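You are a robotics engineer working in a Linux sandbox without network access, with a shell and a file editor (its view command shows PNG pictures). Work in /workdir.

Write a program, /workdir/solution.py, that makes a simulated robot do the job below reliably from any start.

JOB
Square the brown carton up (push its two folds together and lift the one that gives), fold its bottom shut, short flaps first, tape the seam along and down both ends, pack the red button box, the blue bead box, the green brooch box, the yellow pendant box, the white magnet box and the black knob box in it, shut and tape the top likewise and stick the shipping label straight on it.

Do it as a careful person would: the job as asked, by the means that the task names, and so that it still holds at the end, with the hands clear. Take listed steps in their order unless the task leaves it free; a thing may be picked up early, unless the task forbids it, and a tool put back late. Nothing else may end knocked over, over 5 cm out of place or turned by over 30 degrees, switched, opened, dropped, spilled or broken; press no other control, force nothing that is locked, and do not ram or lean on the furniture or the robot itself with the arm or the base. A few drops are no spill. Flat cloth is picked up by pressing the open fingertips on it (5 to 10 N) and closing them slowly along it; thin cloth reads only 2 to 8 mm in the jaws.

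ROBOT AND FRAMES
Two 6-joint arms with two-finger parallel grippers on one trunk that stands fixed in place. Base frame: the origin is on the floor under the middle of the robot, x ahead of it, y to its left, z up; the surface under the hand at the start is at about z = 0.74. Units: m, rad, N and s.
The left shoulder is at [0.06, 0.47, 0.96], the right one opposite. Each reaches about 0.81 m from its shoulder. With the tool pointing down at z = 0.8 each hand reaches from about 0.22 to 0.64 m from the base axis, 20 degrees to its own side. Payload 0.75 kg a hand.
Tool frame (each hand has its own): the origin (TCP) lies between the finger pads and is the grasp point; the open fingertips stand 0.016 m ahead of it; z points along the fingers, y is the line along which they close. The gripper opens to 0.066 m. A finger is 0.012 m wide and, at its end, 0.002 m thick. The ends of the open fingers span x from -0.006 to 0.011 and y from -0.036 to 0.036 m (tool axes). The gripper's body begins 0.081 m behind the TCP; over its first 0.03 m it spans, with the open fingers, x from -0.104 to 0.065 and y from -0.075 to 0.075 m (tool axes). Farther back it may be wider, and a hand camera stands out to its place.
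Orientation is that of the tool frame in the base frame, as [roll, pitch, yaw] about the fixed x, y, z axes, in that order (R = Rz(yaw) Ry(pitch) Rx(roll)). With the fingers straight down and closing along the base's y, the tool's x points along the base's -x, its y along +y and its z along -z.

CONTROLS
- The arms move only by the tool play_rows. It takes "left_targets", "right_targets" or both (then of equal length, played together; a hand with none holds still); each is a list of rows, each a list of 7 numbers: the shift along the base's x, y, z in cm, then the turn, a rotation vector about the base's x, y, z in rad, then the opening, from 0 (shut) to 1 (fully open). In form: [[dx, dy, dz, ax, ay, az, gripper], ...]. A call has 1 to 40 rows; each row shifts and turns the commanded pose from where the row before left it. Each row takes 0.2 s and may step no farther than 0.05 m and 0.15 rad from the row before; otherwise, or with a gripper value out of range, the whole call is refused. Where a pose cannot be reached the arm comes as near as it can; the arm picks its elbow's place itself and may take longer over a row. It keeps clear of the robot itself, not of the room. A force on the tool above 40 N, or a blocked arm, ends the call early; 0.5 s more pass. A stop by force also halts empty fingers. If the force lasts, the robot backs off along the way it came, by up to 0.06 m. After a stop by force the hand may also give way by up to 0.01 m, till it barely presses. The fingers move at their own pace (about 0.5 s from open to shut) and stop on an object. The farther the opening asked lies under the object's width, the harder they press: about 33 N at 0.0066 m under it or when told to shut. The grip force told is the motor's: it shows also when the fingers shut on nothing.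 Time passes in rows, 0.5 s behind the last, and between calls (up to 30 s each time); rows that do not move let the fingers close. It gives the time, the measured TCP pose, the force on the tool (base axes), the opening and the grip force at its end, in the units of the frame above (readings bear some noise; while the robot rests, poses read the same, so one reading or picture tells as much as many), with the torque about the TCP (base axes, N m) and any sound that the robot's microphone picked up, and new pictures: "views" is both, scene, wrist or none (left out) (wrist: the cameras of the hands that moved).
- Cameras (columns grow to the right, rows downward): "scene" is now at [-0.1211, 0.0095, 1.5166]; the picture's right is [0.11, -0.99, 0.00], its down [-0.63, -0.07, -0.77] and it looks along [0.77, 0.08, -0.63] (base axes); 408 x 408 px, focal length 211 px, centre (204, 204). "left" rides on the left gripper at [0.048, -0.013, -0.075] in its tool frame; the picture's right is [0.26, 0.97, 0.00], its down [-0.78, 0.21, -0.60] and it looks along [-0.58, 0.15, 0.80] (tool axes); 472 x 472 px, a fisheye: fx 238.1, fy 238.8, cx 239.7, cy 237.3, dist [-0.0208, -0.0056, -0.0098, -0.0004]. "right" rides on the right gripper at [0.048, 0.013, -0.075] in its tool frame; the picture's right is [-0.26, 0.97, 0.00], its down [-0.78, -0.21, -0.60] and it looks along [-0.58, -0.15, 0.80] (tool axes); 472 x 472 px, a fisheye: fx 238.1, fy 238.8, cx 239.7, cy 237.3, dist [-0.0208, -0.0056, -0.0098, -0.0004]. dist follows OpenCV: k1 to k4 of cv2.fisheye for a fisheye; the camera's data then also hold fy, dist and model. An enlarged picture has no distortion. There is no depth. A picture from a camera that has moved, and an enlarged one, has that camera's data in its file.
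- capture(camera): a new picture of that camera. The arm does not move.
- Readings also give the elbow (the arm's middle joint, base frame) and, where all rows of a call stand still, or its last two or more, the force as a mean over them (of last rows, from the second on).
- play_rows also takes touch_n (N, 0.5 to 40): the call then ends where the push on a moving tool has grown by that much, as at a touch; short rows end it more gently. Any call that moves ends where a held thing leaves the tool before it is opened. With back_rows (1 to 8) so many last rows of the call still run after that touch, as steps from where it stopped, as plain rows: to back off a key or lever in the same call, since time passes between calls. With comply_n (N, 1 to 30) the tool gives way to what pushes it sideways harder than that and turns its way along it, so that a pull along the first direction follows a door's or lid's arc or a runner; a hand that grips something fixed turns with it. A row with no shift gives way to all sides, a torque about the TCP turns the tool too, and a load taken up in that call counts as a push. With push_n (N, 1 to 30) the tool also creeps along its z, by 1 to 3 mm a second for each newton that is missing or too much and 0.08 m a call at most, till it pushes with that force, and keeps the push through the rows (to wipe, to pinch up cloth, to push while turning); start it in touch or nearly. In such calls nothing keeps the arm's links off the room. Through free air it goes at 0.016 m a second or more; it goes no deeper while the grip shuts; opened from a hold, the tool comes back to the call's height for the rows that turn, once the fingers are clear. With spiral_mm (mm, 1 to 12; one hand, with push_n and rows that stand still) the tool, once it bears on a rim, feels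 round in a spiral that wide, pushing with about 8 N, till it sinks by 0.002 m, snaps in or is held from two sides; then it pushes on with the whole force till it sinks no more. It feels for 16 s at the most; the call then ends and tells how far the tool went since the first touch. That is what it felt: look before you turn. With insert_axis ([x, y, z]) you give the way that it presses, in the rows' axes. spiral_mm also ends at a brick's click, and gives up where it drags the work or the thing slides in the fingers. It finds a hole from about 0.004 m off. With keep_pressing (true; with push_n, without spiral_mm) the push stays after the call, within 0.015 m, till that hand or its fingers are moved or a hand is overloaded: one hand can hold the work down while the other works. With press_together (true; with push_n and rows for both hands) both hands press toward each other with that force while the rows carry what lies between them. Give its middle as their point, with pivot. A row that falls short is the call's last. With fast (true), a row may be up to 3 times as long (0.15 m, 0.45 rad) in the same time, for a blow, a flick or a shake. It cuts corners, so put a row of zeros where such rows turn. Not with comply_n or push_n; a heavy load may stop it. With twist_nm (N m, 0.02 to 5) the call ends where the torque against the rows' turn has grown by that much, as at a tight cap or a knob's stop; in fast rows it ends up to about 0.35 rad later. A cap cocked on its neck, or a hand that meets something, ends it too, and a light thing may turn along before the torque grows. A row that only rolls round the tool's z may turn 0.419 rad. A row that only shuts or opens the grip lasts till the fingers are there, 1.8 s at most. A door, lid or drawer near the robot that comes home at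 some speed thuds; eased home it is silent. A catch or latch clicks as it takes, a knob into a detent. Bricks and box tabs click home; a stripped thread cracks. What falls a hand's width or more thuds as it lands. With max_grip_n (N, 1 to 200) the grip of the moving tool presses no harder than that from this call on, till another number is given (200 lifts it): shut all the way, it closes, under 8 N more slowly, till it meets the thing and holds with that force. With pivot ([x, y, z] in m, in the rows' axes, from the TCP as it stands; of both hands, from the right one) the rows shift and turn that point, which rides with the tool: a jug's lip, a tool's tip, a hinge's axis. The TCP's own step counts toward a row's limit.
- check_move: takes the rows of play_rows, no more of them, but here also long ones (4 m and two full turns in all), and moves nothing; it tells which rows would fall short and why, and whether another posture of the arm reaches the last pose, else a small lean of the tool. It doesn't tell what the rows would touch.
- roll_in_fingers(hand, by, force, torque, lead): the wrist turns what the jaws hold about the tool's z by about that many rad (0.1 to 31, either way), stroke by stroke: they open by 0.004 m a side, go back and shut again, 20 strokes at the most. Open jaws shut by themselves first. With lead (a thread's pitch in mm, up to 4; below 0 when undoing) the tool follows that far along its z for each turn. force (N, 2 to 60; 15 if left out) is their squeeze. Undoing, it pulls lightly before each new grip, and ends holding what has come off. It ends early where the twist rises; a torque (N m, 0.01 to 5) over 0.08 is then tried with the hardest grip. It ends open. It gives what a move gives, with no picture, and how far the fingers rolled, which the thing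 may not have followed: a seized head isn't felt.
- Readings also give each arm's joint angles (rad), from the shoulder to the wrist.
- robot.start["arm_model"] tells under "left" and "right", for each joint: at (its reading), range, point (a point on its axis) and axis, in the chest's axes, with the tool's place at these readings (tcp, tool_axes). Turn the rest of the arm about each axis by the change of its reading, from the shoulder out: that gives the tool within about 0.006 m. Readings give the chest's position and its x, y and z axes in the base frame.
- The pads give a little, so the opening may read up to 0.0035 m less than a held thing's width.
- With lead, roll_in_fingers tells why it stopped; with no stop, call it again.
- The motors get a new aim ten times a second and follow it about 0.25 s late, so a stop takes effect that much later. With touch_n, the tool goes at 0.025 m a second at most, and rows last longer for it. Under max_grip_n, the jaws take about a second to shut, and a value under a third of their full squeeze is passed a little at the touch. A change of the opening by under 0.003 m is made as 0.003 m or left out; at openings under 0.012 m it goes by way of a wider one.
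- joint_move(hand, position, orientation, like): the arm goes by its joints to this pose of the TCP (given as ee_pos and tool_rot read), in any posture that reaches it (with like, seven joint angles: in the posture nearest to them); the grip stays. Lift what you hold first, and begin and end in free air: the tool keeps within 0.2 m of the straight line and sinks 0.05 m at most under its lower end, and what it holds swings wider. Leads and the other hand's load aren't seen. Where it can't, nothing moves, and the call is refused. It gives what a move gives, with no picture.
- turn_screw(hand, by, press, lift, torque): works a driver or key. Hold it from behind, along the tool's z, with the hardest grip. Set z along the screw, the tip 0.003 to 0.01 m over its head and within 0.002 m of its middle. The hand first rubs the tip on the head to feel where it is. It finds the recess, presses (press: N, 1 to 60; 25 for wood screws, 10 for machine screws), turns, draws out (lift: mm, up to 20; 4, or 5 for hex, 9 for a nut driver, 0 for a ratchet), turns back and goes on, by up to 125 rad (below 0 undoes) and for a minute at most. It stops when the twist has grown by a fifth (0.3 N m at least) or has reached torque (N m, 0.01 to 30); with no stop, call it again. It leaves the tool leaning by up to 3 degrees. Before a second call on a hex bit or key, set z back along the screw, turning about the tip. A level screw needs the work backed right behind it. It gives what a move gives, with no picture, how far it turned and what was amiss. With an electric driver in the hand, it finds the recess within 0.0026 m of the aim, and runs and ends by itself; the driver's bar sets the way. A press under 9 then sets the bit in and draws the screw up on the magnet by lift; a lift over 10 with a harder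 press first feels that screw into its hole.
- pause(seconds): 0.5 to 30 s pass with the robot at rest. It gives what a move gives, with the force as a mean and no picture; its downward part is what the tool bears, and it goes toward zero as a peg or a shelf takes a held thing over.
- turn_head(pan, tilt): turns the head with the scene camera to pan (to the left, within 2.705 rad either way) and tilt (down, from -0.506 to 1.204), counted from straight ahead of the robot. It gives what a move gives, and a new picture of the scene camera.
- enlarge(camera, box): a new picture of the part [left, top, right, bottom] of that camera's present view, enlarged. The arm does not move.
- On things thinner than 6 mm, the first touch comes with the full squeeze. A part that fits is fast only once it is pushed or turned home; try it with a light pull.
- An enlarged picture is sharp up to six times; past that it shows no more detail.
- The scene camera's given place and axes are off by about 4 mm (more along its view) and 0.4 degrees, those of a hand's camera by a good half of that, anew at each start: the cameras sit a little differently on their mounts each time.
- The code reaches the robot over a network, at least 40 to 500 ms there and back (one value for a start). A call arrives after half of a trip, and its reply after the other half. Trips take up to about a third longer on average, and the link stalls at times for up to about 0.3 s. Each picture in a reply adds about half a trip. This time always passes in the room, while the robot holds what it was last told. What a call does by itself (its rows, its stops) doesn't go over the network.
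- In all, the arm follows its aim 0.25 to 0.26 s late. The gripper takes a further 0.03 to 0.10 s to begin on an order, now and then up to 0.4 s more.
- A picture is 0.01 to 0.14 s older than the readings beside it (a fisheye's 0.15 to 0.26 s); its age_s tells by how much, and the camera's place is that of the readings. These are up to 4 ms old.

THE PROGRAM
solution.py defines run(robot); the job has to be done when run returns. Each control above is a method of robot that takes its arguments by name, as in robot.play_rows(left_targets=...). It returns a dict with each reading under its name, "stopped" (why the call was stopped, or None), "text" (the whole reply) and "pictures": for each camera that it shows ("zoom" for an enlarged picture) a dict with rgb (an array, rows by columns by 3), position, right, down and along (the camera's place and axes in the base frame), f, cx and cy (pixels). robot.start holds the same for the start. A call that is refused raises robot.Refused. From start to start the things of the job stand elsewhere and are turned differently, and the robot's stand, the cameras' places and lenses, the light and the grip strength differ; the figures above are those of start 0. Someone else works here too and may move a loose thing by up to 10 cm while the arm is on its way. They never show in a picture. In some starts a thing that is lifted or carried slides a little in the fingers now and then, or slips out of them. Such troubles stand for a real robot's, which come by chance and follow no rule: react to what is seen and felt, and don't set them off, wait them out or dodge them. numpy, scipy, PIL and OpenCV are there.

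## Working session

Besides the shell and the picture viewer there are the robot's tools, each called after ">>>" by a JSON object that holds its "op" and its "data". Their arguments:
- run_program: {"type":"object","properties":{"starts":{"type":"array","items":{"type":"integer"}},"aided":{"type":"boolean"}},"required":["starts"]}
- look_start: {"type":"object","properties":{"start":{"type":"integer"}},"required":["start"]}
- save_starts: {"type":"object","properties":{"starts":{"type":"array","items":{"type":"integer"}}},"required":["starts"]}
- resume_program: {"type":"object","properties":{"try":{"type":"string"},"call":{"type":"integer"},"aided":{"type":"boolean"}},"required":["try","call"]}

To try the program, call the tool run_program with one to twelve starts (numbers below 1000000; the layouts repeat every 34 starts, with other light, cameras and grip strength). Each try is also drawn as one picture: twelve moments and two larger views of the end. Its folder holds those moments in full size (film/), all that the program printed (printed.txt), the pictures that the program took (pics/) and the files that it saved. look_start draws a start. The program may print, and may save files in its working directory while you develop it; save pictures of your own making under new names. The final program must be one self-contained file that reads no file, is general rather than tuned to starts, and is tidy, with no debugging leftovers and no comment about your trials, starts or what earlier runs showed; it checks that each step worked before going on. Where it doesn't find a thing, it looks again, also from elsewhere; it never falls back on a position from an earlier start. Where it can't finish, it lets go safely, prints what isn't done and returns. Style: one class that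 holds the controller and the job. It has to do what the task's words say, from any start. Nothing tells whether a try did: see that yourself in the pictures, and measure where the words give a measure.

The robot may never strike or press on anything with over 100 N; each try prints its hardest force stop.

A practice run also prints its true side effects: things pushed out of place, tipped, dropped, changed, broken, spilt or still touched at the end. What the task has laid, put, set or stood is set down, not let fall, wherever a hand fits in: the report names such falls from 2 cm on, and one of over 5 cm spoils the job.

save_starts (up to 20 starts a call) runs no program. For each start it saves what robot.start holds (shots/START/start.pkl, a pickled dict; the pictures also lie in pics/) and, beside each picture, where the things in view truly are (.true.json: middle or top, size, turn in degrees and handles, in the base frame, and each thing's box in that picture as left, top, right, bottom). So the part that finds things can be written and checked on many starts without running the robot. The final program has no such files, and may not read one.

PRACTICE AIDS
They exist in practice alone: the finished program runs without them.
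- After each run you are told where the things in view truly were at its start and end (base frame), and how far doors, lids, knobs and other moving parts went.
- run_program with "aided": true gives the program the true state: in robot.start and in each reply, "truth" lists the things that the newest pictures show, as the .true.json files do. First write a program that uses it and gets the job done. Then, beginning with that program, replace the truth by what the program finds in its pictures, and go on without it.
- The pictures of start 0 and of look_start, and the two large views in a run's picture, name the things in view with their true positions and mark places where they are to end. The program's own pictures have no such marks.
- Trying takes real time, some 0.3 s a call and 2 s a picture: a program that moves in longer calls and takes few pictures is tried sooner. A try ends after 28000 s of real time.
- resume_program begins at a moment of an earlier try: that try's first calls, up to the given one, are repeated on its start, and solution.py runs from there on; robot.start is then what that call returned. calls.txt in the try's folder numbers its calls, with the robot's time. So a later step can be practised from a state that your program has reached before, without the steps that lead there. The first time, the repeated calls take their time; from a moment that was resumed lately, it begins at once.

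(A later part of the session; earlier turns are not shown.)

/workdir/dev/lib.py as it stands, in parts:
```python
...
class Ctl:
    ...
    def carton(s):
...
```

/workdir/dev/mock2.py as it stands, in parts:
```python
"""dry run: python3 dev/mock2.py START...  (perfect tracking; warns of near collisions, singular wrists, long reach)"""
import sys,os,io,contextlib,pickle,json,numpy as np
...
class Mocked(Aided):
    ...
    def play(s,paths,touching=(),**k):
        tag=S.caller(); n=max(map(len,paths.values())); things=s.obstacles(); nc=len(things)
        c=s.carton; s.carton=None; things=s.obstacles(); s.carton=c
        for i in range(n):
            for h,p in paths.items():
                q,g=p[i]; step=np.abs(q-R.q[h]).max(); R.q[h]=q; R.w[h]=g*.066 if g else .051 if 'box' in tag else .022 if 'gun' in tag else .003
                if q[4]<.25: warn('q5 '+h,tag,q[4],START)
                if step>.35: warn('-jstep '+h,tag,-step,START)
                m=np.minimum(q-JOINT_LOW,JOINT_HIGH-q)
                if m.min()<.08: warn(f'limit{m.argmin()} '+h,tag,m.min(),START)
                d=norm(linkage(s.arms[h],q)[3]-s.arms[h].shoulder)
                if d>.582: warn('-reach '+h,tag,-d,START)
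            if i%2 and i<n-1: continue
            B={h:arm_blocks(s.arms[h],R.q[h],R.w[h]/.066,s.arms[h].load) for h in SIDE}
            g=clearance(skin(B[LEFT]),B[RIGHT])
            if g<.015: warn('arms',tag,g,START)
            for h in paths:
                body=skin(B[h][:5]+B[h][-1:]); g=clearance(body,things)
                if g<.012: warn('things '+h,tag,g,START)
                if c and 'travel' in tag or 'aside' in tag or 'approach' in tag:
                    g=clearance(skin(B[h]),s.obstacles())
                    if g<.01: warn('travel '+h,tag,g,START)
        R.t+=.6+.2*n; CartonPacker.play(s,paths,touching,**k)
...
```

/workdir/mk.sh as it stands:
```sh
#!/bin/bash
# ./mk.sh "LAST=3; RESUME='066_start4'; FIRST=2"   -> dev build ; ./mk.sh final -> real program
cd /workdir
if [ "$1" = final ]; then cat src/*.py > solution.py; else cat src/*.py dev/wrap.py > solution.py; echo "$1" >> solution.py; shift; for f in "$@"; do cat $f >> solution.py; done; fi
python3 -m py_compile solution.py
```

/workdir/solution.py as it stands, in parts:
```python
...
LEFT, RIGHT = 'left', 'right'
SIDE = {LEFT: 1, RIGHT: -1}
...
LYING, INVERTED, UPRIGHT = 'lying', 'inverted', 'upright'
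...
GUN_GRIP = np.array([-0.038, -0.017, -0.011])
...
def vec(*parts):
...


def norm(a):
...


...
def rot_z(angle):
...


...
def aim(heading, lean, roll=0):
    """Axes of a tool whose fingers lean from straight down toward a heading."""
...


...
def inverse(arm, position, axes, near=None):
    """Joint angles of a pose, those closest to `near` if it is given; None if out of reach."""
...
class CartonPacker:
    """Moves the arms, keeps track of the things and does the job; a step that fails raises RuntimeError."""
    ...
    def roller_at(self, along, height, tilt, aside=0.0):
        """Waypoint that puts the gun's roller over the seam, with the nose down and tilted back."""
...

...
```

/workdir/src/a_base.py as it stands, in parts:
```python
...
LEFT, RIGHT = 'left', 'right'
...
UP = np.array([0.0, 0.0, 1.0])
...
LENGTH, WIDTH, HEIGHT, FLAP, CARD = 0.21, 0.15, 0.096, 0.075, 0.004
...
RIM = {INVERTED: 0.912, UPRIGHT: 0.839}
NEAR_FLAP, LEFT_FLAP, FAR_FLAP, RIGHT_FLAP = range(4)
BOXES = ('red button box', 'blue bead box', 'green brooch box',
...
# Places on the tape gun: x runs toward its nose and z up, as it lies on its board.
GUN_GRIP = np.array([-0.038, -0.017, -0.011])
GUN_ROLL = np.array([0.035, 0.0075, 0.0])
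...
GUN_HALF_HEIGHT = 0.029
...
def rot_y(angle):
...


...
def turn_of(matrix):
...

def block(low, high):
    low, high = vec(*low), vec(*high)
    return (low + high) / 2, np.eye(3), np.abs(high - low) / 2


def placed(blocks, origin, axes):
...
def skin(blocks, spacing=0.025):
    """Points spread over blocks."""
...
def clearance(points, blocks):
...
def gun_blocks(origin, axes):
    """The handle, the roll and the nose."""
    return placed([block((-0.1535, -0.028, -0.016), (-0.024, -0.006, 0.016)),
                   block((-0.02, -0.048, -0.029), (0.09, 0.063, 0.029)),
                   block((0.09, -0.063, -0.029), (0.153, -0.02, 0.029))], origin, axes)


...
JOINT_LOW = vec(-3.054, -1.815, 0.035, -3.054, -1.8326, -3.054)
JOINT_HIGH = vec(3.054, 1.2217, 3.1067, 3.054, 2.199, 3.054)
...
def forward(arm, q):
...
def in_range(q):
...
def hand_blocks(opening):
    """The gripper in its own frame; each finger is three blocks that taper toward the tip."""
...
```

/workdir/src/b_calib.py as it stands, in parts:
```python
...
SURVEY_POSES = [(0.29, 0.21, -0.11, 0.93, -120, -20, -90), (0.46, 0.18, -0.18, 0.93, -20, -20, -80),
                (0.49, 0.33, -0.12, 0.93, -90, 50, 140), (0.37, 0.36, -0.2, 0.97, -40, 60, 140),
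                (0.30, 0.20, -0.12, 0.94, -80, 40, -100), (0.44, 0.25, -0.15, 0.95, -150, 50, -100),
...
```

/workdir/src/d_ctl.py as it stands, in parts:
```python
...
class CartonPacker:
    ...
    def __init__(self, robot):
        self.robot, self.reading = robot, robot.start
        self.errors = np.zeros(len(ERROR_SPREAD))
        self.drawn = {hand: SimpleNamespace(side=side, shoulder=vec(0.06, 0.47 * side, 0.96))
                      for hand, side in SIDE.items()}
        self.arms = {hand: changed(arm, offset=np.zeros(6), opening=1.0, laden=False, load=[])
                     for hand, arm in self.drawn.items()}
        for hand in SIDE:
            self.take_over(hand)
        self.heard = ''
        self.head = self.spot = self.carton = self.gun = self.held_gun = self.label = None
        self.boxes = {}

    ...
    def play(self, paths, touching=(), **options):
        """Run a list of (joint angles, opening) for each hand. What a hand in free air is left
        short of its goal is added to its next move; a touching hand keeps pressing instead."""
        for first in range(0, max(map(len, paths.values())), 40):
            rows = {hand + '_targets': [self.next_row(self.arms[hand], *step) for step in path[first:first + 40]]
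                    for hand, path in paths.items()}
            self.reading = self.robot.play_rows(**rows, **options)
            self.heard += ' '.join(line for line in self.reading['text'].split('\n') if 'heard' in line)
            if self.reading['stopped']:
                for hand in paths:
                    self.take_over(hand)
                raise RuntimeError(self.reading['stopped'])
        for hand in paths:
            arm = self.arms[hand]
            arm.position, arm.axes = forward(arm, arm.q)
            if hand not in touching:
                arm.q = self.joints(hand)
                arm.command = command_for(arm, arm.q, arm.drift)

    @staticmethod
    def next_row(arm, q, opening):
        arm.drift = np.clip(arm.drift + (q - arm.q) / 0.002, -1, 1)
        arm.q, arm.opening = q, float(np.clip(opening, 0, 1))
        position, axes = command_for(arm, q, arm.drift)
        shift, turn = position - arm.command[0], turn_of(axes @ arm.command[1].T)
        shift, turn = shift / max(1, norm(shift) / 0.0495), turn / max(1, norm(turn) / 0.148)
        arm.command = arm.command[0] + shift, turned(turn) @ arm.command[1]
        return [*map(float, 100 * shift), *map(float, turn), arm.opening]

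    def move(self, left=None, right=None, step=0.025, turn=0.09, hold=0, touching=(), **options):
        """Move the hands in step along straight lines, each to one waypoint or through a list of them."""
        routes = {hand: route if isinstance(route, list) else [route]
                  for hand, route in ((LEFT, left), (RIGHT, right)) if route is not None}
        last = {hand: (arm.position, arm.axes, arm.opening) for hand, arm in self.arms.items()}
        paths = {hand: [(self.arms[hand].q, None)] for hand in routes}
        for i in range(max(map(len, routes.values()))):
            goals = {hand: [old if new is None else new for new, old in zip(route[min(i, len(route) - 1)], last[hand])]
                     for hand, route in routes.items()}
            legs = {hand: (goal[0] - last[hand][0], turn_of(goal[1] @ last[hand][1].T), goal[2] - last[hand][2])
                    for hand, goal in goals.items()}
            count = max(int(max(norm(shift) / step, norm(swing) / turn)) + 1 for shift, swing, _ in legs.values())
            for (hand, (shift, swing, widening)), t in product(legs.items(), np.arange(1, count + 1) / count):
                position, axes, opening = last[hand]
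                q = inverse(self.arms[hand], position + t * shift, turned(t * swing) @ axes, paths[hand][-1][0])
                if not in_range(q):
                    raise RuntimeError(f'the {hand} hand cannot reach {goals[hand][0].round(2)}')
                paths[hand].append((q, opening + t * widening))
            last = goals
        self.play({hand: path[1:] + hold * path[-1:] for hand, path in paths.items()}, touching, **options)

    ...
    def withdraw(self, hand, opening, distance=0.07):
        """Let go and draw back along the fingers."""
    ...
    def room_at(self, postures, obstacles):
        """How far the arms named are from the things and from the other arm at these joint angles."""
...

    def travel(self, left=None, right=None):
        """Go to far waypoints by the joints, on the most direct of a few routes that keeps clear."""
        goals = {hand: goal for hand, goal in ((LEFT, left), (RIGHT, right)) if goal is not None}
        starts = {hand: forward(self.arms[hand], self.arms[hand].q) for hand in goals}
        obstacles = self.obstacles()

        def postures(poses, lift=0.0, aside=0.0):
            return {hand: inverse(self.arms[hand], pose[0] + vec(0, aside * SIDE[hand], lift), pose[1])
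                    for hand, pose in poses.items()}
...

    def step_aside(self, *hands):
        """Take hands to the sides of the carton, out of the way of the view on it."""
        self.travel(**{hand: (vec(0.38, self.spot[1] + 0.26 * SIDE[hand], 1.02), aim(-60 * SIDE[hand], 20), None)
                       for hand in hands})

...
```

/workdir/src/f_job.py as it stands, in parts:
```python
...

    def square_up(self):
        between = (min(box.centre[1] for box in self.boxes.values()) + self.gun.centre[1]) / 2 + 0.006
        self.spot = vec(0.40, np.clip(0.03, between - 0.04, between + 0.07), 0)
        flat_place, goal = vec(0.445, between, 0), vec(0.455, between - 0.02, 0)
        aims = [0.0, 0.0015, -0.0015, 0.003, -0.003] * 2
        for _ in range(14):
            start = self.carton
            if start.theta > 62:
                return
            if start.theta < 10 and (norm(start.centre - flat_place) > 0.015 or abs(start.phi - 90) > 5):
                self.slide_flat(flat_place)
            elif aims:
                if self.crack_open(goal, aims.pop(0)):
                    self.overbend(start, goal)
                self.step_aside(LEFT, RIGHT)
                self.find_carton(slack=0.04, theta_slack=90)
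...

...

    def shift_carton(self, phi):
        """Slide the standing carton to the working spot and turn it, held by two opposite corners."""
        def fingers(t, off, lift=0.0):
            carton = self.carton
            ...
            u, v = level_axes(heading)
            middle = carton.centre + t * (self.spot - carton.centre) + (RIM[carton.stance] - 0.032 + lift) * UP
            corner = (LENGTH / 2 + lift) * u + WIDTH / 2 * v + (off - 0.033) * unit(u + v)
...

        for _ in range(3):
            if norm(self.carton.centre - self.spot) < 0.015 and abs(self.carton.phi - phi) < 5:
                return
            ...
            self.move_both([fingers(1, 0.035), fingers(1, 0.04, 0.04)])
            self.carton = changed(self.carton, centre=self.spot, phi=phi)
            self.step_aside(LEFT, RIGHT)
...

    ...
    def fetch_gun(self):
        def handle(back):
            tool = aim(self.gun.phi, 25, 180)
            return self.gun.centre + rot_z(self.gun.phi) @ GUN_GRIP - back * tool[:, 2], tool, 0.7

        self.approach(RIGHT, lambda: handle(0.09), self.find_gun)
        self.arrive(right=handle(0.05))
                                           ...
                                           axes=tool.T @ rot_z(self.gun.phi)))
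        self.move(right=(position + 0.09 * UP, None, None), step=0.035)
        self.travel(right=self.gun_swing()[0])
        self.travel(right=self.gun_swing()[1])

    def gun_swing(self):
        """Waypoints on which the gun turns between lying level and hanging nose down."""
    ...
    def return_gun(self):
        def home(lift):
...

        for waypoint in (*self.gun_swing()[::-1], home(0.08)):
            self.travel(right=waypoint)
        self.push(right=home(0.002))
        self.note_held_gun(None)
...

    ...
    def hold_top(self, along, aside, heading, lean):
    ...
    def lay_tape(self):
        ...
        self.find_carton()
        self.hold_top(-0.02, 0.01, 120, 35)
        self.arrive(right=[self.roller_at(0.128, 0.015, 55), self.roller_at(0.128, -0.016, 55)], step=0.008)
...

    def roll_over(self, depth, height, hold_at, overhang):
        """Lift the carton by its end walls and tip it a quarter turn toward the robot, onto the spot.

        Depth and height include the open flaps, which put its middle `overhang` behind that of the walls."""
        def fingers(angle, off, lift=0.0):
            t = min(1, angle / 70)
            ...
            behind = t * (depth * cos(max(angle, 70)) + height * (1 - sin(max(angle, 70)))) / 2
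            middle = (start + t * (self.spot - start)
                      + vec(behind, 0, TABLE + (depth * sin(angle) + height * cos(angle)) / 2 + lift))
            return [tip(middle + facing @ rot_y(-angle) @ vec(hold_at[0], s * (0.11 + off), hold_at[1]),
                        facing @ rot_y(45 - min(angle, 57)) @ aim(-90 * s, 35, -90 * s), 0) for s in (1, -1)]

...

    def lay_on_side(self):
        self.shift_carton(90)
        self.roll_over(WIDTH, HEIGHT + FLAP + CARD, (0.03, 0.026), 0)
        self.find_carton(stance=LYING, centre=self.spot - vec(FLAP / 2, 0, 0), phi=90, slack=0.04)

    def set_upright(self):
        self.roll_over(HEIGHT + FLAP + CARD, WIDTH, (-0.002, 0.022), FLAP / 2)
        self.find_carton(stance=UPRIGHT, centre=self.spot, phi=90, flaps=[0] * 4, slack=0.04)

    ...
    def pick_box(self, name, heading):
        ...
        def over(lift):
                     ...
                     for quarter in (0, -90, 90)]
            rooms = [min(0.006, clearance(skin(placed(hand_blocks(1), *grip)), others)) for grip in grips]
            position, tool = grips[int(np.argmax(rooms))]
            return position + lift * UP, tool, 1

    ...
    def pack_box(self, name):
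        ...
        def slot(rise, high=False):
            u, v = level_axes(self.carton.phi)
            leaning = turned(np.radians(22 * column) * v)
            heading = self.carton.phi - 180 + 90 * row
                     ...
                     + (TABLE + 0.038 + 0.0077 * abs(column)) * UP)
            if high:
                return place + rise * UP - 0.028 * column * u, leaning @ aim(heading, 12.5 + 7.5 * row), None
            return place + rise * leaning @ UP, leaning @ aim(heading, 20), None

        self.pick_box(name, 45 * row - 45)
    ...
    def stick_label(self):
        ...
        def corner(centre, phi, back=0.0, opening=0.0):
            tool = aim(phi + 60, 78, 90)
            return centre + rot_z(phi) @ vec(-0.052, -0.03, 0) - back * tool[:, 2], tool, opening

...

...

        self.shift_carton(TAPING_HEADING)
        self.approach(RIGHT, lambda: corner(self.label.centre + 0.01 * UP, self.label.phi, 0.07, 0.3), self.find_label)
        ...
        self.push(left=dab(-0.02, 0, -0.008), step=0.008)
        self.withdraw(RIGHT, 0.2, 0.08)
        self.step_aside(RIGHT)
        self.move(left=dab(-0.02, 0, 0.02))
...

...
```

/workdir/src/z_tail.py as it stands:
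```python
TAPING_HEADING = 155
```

View /workdir/v.png

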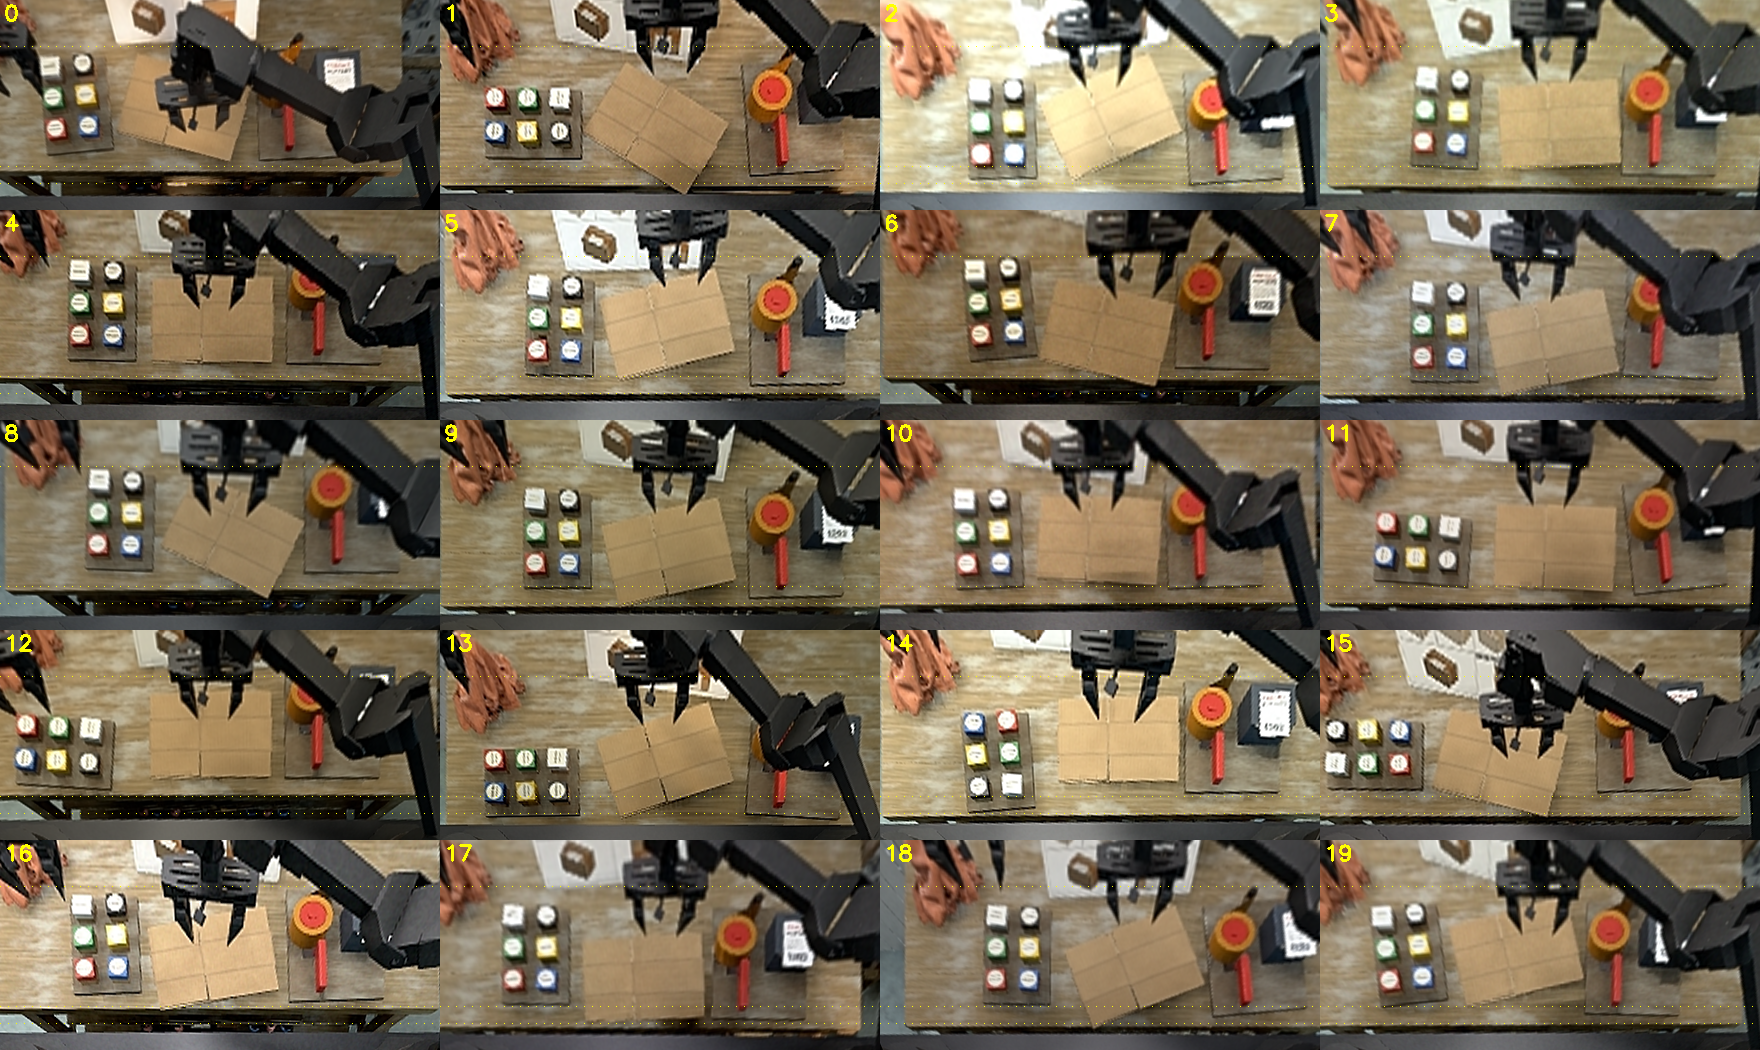

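```bash
cd /workdir && python3 - <<'E'
from solution import *
arm={h:SimpleNamespace(side=k,shoulder=vec(.06,.47*k,.96)) for h,k in SIDE.items()}
s=CartonPacker.__new__(CartonPacker)
path=[(-.15,.03,-8,-.07),(-.138,-.045,-8),(-.09,.022,-8)]+[(a,-.0,-11) for a in np.linspace(-.09,.1,8)]+[(.105,.018,t) for t in(0,15,30,55)]+[(.128,-.016,55),(.11,-.05,55),(.16,-.02,50),(.17,.04,30),(.11,.07,15,-.07),(.05,.1,0,-.14)]
for beta in (16,25,35):
  for phi in (150,160,170,180):
    o=[]
    for C in ((.41,.02),(.40,.04),(.37,.01),(.39,-.01)):
      for st in (INVERTED,UPRIGHT):
        s.carton=SimpleNamespace(stance=st,centre=vec(*C,0),phi=phi); T=aim(0,beta,180); s.held_gun=SimpleNamespace(origin=-GUN_GRIP@T,axes=T.T)
        W=[s.roller_at(*p) for p in path]; Q=[inverse(arm[RIGHT],*w[:2]) for w in W]; d=max(norm(w[0]-.2*w[1][:,2]-arm[RIGHT].shoulder) for w in W)
        o.append(f"{min(q[4] for q in Q if q is not None):.2f}/{d:.3f}/{max(max(abs(q[3]),abs(q[5])) for q in Q if q is not None):.1f}")
    print(beta,phi,*o)
for g in ((.40,-.33,-4),(.45,-.38,5),(.41,-.324,3),(.43,-.33,0),(.49,-.173,3),(.5,-.31,0)):
    print(g,[round(inverse(arm[RIGHT],vec(g[0],g[1],.781)+rot_z(g[2])@GUN_GRIP,aim(g[2],l,180))[4],2) for l in (25,22,19,16,13)])
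E
```

```text
16 150 0.05/0.512/1.9 0.15/0.498/3.0 0.09/0.528/1.9 0.08/0.514/2.8 0.10/0.500/2.5 0.05/0.487/2.9 0.04/0.483/2.2 0.16/0.467/3.0
16 160 0.01/0.558/2.2 0.12/0.545/3.1 0.05/0.559/2.2 0.12/0.546/2.9 0.09/0.519/2.1 0.17/0.505/2.8 0.03/0.528/2.6 0.14/0.514/3.1
16 170 0.11/0.604/3.0 0.30/0.592/3.0 0.09/0.605/3.1 0.28/0.593/3.1 0.13/0.565/2.7 0.25/0.552/3.0 0.13/0.574/3.0 0.33/0.561/3.1
16 180 0.16/0.650/3.1 0.34/0.638/3.1 0.11/0.650/3.0 0.31/0.639/3.1 0.07/0.612/3.0 0.32/0.598/3.1 0.13/0.622/3.0 0.34/0.606/3.1
25 150 0.27/0.536/1.6 0.09/0.517/1.8 0.26/0.554/1.6 0.12/0.537/1.7 0.20/0.527/1.6 0.11/0.511/2.0 0.24/0.509/1.7 0.05/0.488/1.9
25 160 0.27/0.576/1.9 0.07/0.560/2.1 0.30/0.577/1.8 0.12/0.561/2.0 0.28/0.538/1.8 0.13/0.520/2.0 0.24/0.546/1.9 0.08/0.529/2.1
25 170 0.15/0.621/2.2 0.14/0.606/2.5 0.19/0.622/2.1 0.14/0.607/2.3 0.21/0.583/2.1 0.10/0.566/2.3 0.15/0.591/2.2 0.16/0.574/2.5
25 180 0.16/0.668/2.7 0.08/0.650/3.0 0.17/0.667/2.6 0.08/0.652/2.9 0.12/0.630/2.5 0.14/0.611/3.0 0.16/0.640/2.6 0.10/0.618/3.0
35 150 0.55/0.568/1.4 0.35/0.546/1.5 0.55/0.586/1.3 0.35/0.567/1.4 0.48/0.559/1.4 0.27/0.541/1.5 0.50/0.541/1.4 0.31/0.519/1.5
35 160 0.56/0.601/1.5 0.34/0.581/1.7 0.60/0.602/1.5 0.38/0.582/1.6 0.56/0.564/1.5 0.34/0.542/1.7 0.52/0.571/1.6 0.31/0.550/1.7
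35 170 0.43/0.643/1.8 0.26/0.625/2.0 0.47/0.645/1.7 0.30/0.627/1.9 0.47/0.606/1.7 0.26/0.586/1.9 0.42/0.614/1.8 0.26/0.594/2.0
35 180 0.34/0.689/2.1 0.10/0.667/2.4 0.35/0.689/2.1 0.12/0.669/2.3 0.33/0.652/2.0 0.11/0.629/2.3 0.32/0.661/2.1 0.07/0.636/2.4
(0.4, -0.33, -4) [np.float64(0.25), np.float64(0.23), np.float64(0.24), np.float64(0.27), np.float64(0.32)]
(0.45, -0.38, 5) [np.float64(0.06), np.float64(0.09), np.float64(0.17), np.float64(0.24), np.float64(0.32)]
(0.41, -0.324, 3) [np.float64(0.18), np.float64(0.17), np.float64(0.2), np.float64(0.25), np.float64(0.31)]
(0.43, -0.33, 0) [np.float64(0.19), np.float64(0.19), np.float64(0.23), np.float64(0.28), np.float64(0.34)]
(0.49, -0.173, 3) [np.float64(0.45), np.float64(0.49), np.float64(0.54), np.float64(0.59), np.float64(0.65)]
(0.5, -0.31, 0) [np.float64(0.24), np.float64(0.29), np.float64(0.35), np.float64(0.42), np.float64(0.48)]
```

```bash
cd /workdir && python3 - <<'E'
from dev.sub import sub
import re
s=open('src/d_ctl.py').read()
a=s.index('    def travel(self'); b=s.index('    def step_aside')
s=s[:a]+'''    def joint_line(self, stops):
        """Postures, one for each row, on straight lines between postures."""
        for a, b in zip(stops, stops[1:]):
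            poses = [[forward(self.arms[hand], q) for q in np.linspace(a[hand], b[hand], 9)] for hand in a]
            count = 1 + int(8 * max(max(norm(m[0] - n[0]) / 0.04, norm(turn_of(m[1] @ n[1].T)) / 0.135)
                                    for line in poses for m, n in zip(line, line[1:])))
            for t in np.arange(1, count + 1) / count:
                yield {hand: a[hand] + t * (b[hand] - a[hand]) for hand in a}

    def clear_route(self, first, goals):
        """The most direct of a few routes from postures to waypoints that keeps clear of everything."""
        def postures(poses, lift=0.0, aside=0.0):
            return {hand: inverse(self.arms[hand], pose[0] + vec(0, aside * SIDE[hand], lift), pose[1])
                    for hand, pose in poses.items()}

        starts = {hand: forward(self.arms[hand], q) for hand, q in first.items()}
        final, obstacles = postures(goals), self.obstacles()
        if not all(map(in_range, final.values())):
            raise RuntimeError('a hand cannot reach its place')
        wanted = 0.9 * min(0.02, self.room_at(first, obstacles), self.room_at(final, obstacles))
        detours, routes = [[]], []
        for way in ((0.05,), (0.1,), (0.05, 0.08), (0.16,), (0.12, 0.1)):
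            out, back = postures(starts, *way), postures(goals, *way)
            detours += [[back], [out], [out, back]]
        for detour in detours:
            if all(in_range(q) for stop in detour for q in stop.values()):
                route = list(self.joint_line([first, *detour, final]))
                routes.append((min(self.room_at(stop, obstacles) for stop in route), route))
                if routes[-1][0] >= max(wanted, 0.001):
                    break
        return max(routes, key=lambda entry: entry[0])[1]

    def travel(self, left=None, right=None):
        """Move the hands by their joints and round obstacles, each to a waypoint or through a list of them."""
        routes = listed(left, right)
        stop, paths = {hand: self.arms[hand].q for hand in routes}, {hand: [] for hand in routes}
        for waypoints in zip(*routes.values()):
            for stop in self.clear_route(stop, dict(zip(routes, waypoints))):
                for hand, (_, _, opening) in zip(routes, waypoints):
                    paths[hand].append((stop[hand], self.arms[hand].opening if opening is None else opening))
        self.play(paths)

    def ease_at(self, hand, position, axes):
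        """1 for a pose well away from the joints' ends, full stretch and a straight wrist; down to 0."""
        q = inverse(self.arms[hand], position, axes)
        if not in_range(q):
            return 0
        return min(1, q[4] / 0.35, (q[2] - 0.5) / 0.3, *(q - JOINT_LOW) / 0.15, *(JOINT_HIGH - q) / 0.15)

'''+s[b:]
open('src/d_ctl.py','w').write(s)
sub('src/d_ctl.py','''        routes = {hand: route if isinstance(route, list) else [route]
                  for hand, route in ((LEFT, left), (RIGHT, right)) if route is not None}
''','''        routes = listed(left, right)
''','self.spot[1] + 0.26 * SIDE[hand]','0.02 + 0.27 * SIDE[hand]','self.head = self.spot =','self.head = self.spot = self.packing_spot =')
sub('src/a_base.py','''def block(low''','''def listed(left, right):
    """The hands that have a waypoint or a list of them, each with a list."""
    return {hand: route if isinstance(route, list) else [route]
            for hand, route in ((LEFT, left), (RIGHT, right)) if route is not None}


def block(low''','''                   block((-0.02, -0.048, -0.029), (0.09, 0.063, 0.029)),
''','''                   *[(GUN_ROLL, rot_z(a), vec(0.051, 0.021, GUN_HALF_HEIGHT)) for a in (0, 45, 90, 135)],
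''','GUN_GRIP = np.array([-0.038, -0.017, -0.011])','GUN_GRIP = np.array([-0.038, -0.017, -0.009])','NEAR_FLAP, LEFT_FLAP,','TAPING_HEADING = 150\nNEAR_FLAP, LEFT_FLAP,')
sub('src/b_calib.py','(0.37, 0.36, -0.2, 0.97, -40, 60, 140)','(0.37, 0.36, -0.26, 0.97, -50, 60, 140)')
sub('src/f_job.py','''        between = (min(box.centre[1] for box in self.boxes.values()) + self.gun.centre[1]) / 2 + 0.006
        self.spot = vec(0.40, np.clip(0.03, between - 0.04, between + 0.07), 0)
        flat_place, goal = vec(0.445, between, 0), vec(0.455, between - 0.02, 0)
''','''        flat_place = self.plan_spots()
        goal = vec(0.455, np.clip(0.02, flat_place[1] - 0.04, flat_place[1] + 0.02), 0)
''','''    def square_up(self):
''','''    def plan_spots(self):
        """Choose where to work between the two boards; returns the place for the flat carton."""
        left = min(box.centre[1] for box in self.boxes.values()) - 0.055
        right = self.gun.centre[1] + 0.067
        self.spot = vec(np.clip(self.gun.centre[0] - 0.09, 0.385, 0.41), np.clip(0.02, right + 0.143, left - 0.143), 0)
        self.packing_spot = vec(0.365, min(0.05, left - 0.125), 0)
        return vec(0.445, (left + right) / 2, 0)

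    def square_up(self):
''',
"def shift_carton(self, phi):","def shift_carton(self, spot, phi):","to the working spot and","to a spot and","middle = carton.centre + t * (self.spot - carton.centre) + (RIM","middle = carton.centre + t * (spot - carton.centre) + (RIM",
"if norm(self.carton.centre - self.spot) < 0.015","if norm(self.carton.centre - spot) < 0.015","centre=self.spot, phi=phi)","centre=spot, phi=phi)",
"self.shift_carton(TAPING_HEADING)","self.shift_carton(self.spot, TAPING_HEADING)","self.shift_carton(90)\n        self.roll","self.shift_carton(self.spot, 90)\n        self.roll","self.shift_carton(90)","self.shift_carton(self.packing_spot, 90)",
"def roll_over(self, depth","def roll_over(self, spot, depth","onto the spot","onto a spot","t * (self.spot - start)","t * (spot - start)","self.roll_over(WIDTH","self.roll_over(self.spot, WIDTH","self.roll_over(HEIGHT","self.roll_over(self.packing_spot, HEIGHT","stance=UPRIGHT, centre=self.spot","stance=UPRIGHT, centre=self.packing_spot",
"aim(-90 * s, 35, -90 * s)","aim(-90 * s, 35, 90 * s)",
'''            tool = aim(self.gun.phi, 25, 180)
            return self.gun.centre + rot_z(self.gun.phi) @ GUN_GRIP - back * tool[:, 2], tool, 0.7
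''','''            grip = self.gun.centre + rot_z(self.gun.phi) @ GUN_GRIP
            tool = max((aim(self.gun.phi, lean, 180) for lean in (32, 28, 20)),
                       key=lambda axes: min(0.4, self.ease_at(RIGHT, grip, axes)))
            return grip - back * tool[:, 2], tool, 0.7
''','''        self.move(right=(position + 0.09 * UP, None, None), step=0.035)
        self.travel(right=self.gun_swing()[0])
        self.travel(right=self.gun_swing()[1])
''','''        self.travel(right=[(position + 0.09 * UP, tool, 0), *self.gun_swing()])
''','''        for waypoint in (*self.gun_swing()[::-1], home(0.08)):
            self.travel(right=waypoint)
''','''        self.travel(right=[*self.gun_swing()[::-1], home(0.09), home(0.02)])
''','lambda: handle(0.09)','lambda: handle(0.07)',
"self.hold_top(-0.02,","self.hold_top(-0.025,",
'''            if high:
                return place + rise * UP - 0.028 * column * u, leaning @ aim(heading, 12.5 + 7.5 * row), None
            return place + rise * leaning @ UP, leaning @ aim(heading, 20), None
''','''            return place + rise * (UP - 0.16 * column * u), leaning @ aim(heading, 5 if high and row < 0 else 20), None
''',"np.radians(22 * column)","np.radians((11 if high else 22) * column)",
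'''            rooms = [min(0.006, clearance(skin(placed(hand_blocks(1), *grip)), others)) for grip in grips]
            position, tool = grips[int(np.argmax(rooms))]
''','''            position, tool = max(grips, key=lambda grip: min(
                self.ease_at(LEFT, *grip), clearance(skin(placed(hand_blocks(1), *grip)), others) / 0.006))
''',"aim(phi + 60, 78, 90)","aim(phi + 70, 78, 90)","self.withdraw(RIGHT, 0.2, 0.08)\n","self.withdraw(RIGHT, 0.2, 0.045)\n        self.move(right=(self.arms[RIGHT].position + 0.08 * UP, None, None))\n")
open('src/z_tail.py','w').write('')
sub('dev/mock2.py',"'gun' in tag else","'gun' in tag or h==RIGHT and s.held_gun else")
E
./mk.sh "" && time timeout 500 python3 dev/mock2.py 4 0 18 13 8 15 2>&1
```

```text
FAILED 9 RuntimeError('the left hand cannot reach [0.43 0.13 0.92]') ['lay_on_side:1021', 'roll_over:1015', 'push_both:513', 'push:507', 'move:501']
FAILED 9 RuntimeError('the left hand cannot reach [0.42 0.15 0.92]') ['lay_on_side:1021', 'roll_over:1015', 'push_both:513', 'push:507', 'move:501']
FAILED 9 RuntimeError('the left hand cannot reach [0.4  0.12 0.92]') ['lay_on_side:1021', 'roll_over:1015', 'push_both:513', 'push:507', 'move:501']
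FAILED 9 RuntimeError('the left hand cannot reach [0.4  0.13 0.92]') ['lay_on_side:1021', 'roll_over:1015', 'push_both:513', 'push:507', 'move:501']
FAILED 9 RuntimeError('the left hand cannot reach [0.43 0.13 0.92]') ['lay_on_side:1021', 'roll_over:1015', 'push_both:513', 'push:507', 'move:501']
FAILED 9 RuntimeError('the left hand cannot reach [0.4  0.13 0.92]') ['lay_on_side:1021', 'roll_over:1015', 'push_both:513', 'push:507', 'move:501']
4 247 s 160 calls 48 pics; 0 250 s 159 calls 47 pics; 18 255 s 161 calls 48 pics; 13 250 s 160 calls 48 pics; 8 251 s 160 calls 48 pics; 15 251 s 160 calls 48 pics; 
park:605/travel -reach right 13:-0.603 4:-0.592 0:-0.589 15:-0.584 (4)
overbend:717/push_both things left 8:0.010 4:0.012 (2)
stand_up:767/move -jstep right 18:-0.497 8:-0.435 4:-0.405 13:-0.394 15:-0.352 (5)
shift_carton:867/arrive -reach left 4:-0.583 8:-0.583 (2)
fetch_gun:909/arrive things right 4:0.011 18:0.011 0:0.011 13:0.011 15:0.011 (6)
fetch_gun:910/grip things right 4:0.011 0:0.011 18:0.011 8:0.011 13:0.011 (6)
fetch_gun:916/travel travel right 8:0.001 4:0.001 (2)
hold_top:957/push arms 18:0.010 4:0.010 8:0.010 13:0.010 0:0.010 (6)
lay_tape:985/arrive arms 18:0.014 8:0.014 4:0.014 13:0.014 0:0.014 (6)
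lay_tape:986/roll arms 8:0.011 13:0.011 0:0.011 15:0.011 18:0.011 (6)
lay_tape:987/roll arms 8:0.010 13:0.010 15:0.010 0:0.010 4:0.010 (6)
return_gun:931/travel travel right 4:0.000 8:0.002 (2)
return_gun:934/withdraw things right 0:0.006 4:0.006 13:0.006 8:0.006 18:0.006 (6)
crack_open:697/move things right 18:0.003 13:0.003 15:0.003 0:0.005 (4)
crack_open:698/push things right 18:0.003 13:0.003 0:0.004 15:0.009 (4)
crack_open:700/push things right 13:0.008 18:0.008 0:0.008 (3)
fetch_gun:907/approach q5 right 18:0.105 (1)
fetch_gun:908/arrive q5 right 18:0.134 (1)
fetch_gun:908/arrive -jstep right 18:-0.544 (1)
fetch_gun:909/arrive q5 right 18:0.157 8:0.229 (2)
fetch_gun:910/grip q5 right 8:0.229 18:0.245 (2)
fetch_gun:916/travel q5 right 18:0.090 (1)
fetch_gun:916/travel -jstep right 18:-0.657 13:-0.356 (2)
return_gun:931/travel q5 right 18:0.112 (1)
return_gun:931/travel -jstep right 13:-0.407 18:-0.360 (2)
return_gun:934/withdraw q5 right 18:0.128 (1)
return_gun:934/withdraw -jstep right 18:-0.613 (1)
shift_carton:866/approach_carton q5 right 18:0.199 (1)
slide_flat:665/approach_carton -reach left 8:-0.583 (1)
real	0m21.995s
user	0m20.353s
sys	0m1.786s
```

```bash
cd /workdir && python3 - <<'E'
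from dev.sub import sub
sub('src/f_job.py',"aim(-90 * s, 35, 90 * s)","aim(-90 * s, 35, -90 * s)","rot_y(45 - min(angle, 57))","rot_y(wind_up - min(angle, 57))","hold_at, overhang):","overhang, hold_at, wind_up):","(0.03, 0.026), 0)","0, (0.03, 0.026), 45)","(-0.002, 0.022), FLAP / 2)","FLAP / 2, (-0.002, 0.022), 28)",
'''behind that of the walls."""''','''behind that of the walls.
        The hands start turned back by `wind_up` and turn till the carton tips on by itself."""''')
E
./mk.sh "" && time timeout 500 python3 dev/mock2.py 4 0 18 13 8 15 2>&1 | grep -v "_gun\|lay_tape.*arms\|crack"
```

```text
FAILED 10 RuntimeError('the right hand cannot reach [ 0.34 -0.06  0.83]') ['set_upright:1026', 'roll_over:1017', 'push_both:513', 'push:507', 'move:501']
FAILED 10 RuntimeError('the right hand cannot reach [ 0.34 -0.06  0.83]') ['set_upright:1026', 'roll_over:1017', 'push_both:513', 'push:507', 'move:501']
FAILED 10 RuntimeError('the right hand cannot reach [ 0.34 -0.06  0.83]') ['set_upright:1026', 'roll_over:1017', 'push_both:513', 'push:507', 'move:501']
FAILED 10 RuntimeError('the right hand cannot reach [ 0.34 -0.06  0.83]') ['set_upright:1026', 'roll_over:1017', 'push_both:513', 'push:507', 'move:501']
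FAILED 10 RuntimeError('the right hand cannot reach [ 0.34 -0.06  0.83]') ['set_upright:1026', 'roll_over:1017', 'push_both:513', 'push:507', 'move:501']
4 263 s 169 calls 50 pics; 0 265 s 168 calls 49 pics; 18 628 s 368 calls 90 pics; 13 265 s 169 calls 50 pics; 8 267 s 169 calls 50 pics; 15 266 s 169 calls 50 pics; 
park:605/travel -reach right 13:-0.603 4:-0.592 0:-0.589 15:-0.584 (4)
overbend:717/push_both things left 8:0.010 4:0.012 (2)
stand_up:767/move -jstep right 18:-0.497 8:-0.435 4:-0.405 13:-0.394 15:-0.352 (5)
shift_carton:867/arrive -reach left 4:-0.583 8:-0.583 (2)
hold_top:957/push arms 18:0.010 4:0.010 8:0.010 13:0.010 0:0.010 (6)
roll_over:1016/push_both q5 right 18:0.094 13:0.096 15:0.096 0:0.100 4:0.102 (6)
roll_over:1016/push_both q5 left 18:0.146 13:0.178 15:0.179 4:0.184 8:0.184 (6)
roll_over:1016/push_both -jstep left 18:-0.396 13:-0.392 15:-0.390 4:-0.381 8:-0.381 (6)
shift_carton:866/approach_carton q5 right 18:0.199 (1)
roll_over:1017/push_both q5 left 18:0.147 (1)
roll_over:1017/push_both q5 right 18:0.066 (1)
roll_over:1017/push_both limit3 right 18:0.015 (1)
roll_over:1018/move_both q5 right 18:0.113 (1)
roll_over:1018/move_both q5 left 18:0.218 (1)
roll_over:1018/move_both -jstep right 18:-0.623 (1)
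roll_over:1018/move_both -jstep left 18:-0.397 (1)
spread_flaps:1038/approach_carton -jstep left 18:-0.393 (1)
spread_flaps:1038/approach_carton q5 right 18:0.167 (1)
spread_flaps:1038/approach_carton -jstep right 18:-0.515 (1)
pick_box:1059/approach travel left 18:0.001 (1)
pack_box:1087/approach_carton -reach left 18:-0.591 (1)
pack_box:1088/arrive -reach left 18:-0.585 (1)
pick_box:1059/approach -reach left 18:-0.591 (1)
lay_tape:980/roll q5 right 18:0.133 (1)
lay_tape:981/move q5 right 18:0.186 (1)
lay_tape:981/move -jstep right 18:-0.415 (1)
stick_label:1129/approach q5 right 18:0.211 (1)
stick_label:1129/approach -jstep right 18:-0.569 (1)
stick_label:1142/withdraw things right 18:0.000 (1)
stick_label:1143/move things right 18:0.000 (1)
slide_flat:665/approach_carton -reach left 8:-0.583 (1)
real	0m30.248s
user	0m28.483s
sys	0m1.911s
```

```bash
cd /workdir && python3 - <<'E'
from dev.sub import sub
sub('src/f_job.py',"rot_y(wind_up - min(angle, 57))","rot_y(45 - min(angle, 55))","overhang, hold_at, wind_up):","overhang, hold_at):","(0.03, 0.026), 45)","(0.03, 0.026))","(-0.002, 0.022), 28)","(-0.004, 0.045))",
'''The hands start turned back by `wind_up` and turn till''','''The hands turn only till''')
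sub('src/d_ctl.py','''        for first in range(0, max''','''        paths = self.eased(paths)
        for first in range(0, max''','''    @staticmethod
    def next_row''','''    def eased(self, paths):
        """The paths with more rows wherever a joint would jump, as it does near a straight wrist."""
        joints = {hand: np.array([self.arms[hand].q] + [q for q, _ in path]) for hand, path in paths.items()}
        parts = 1 + (np.abs(np.diff(np.hstack(list(joints.values())), axis=0)).max(1) / 0.25).astype(int)
        return {hand: [(q, path[i][1]) for i, count in enumerate(parts)
                       for q in np.linspace(*joints[hand][i:i + 2], count + 1)[1:]] for hand, path in paths.items()}

    @staticmethod
    def next_row''')
sub('dev/mock2.py',"if step>.35:","if step>.7:")
E
./mk.sh "" && time timeout 580 python3 dev/mock2.py 4 0 18 13 8 15 2>&1 | grep -v "_gun\|lay_tape.*arms\|crack"
```

```text
4 626 s 366 calls 90 pics; 0 623 s 365 calls 89 pics; 18 629 s 369 calls 90 pics; 13 625 s 366 calls 90 pics; 8 620 s 366 calls 90 pics; 15 628 s 366 calls 90 pics; 
park:613/travel -reach right 13:-0.603 4:-0.592 0:-0.589 15:-0.584 (4)
overbend:725/push_both things left 8:0.010 4:0.012 (2)
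shift_carton:875/arrive -reach left 4:-0.583 8:-0.583 (2)
hold_top:965/push arms 18:0.010 15:0.010 4:0.010 8:0.010 13:0.010 (6)
pick_box:1067/approach things left 8:0.000 0:0.001 4:0.004 (3)
pick_box:1067/approach travel left 8:0.000 18:0.001 0:0.001 4:0.004 (4)
pick_box:1068/arrive things left 8:0.000 0:0.001 4:0.004 (3)
pick_box:1069/move things left 8:0.000 0:0.001 4:0.004 (3)
pick_box:1070/grip things left 8:0.000 0:0.001 4:0.004 (3)
pick_box:1074/move things left 8:0.000 0:0.001 4:0.004 (3)
lay_tape:988/roll q5 right 18:0.133 13:0.142 15:0.146 4:0.180 8:0.180 (6)
lay_tape:989/move q5 right 18:0.186 13:0.196 15:0.200 4:0.230 8:0.230 (6)
pick_box:1067/approach -reach left 0:-0.597 18:-0.591 8:-0.583 (3)
pick_box:1067/approach limit4 left 0:0.074 (1)
pack_box:1095/approach_carton things left 8:0.003 0:0.009 (2)
pack_box:1095/approach_carton travel left 0:0.002 8:0.003 (2)
stick_label:1150/withdraw things right 18:0.000 13:0.000 15:0.000 0:0.008 (4)
stick_label:1151/move things right 18:0.000 13:0.000 15:0.000 0:0.008 (4)
shift_carton:874/approach_carton q5 right 18:0.199 (1)
pack_box:1095/approach_carton -reach left 18:-0.591 (1)
pack_box:1096/arrive -reach left 18:-0.585 (1)
stick_label:1137/approach q5 right 18:0.211 (1)
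slide_flat:673/approach_carton -reach left 8:-0.583 (1)
real	0m51.264s
user	0m46.306s
sys	0m5.106s
```

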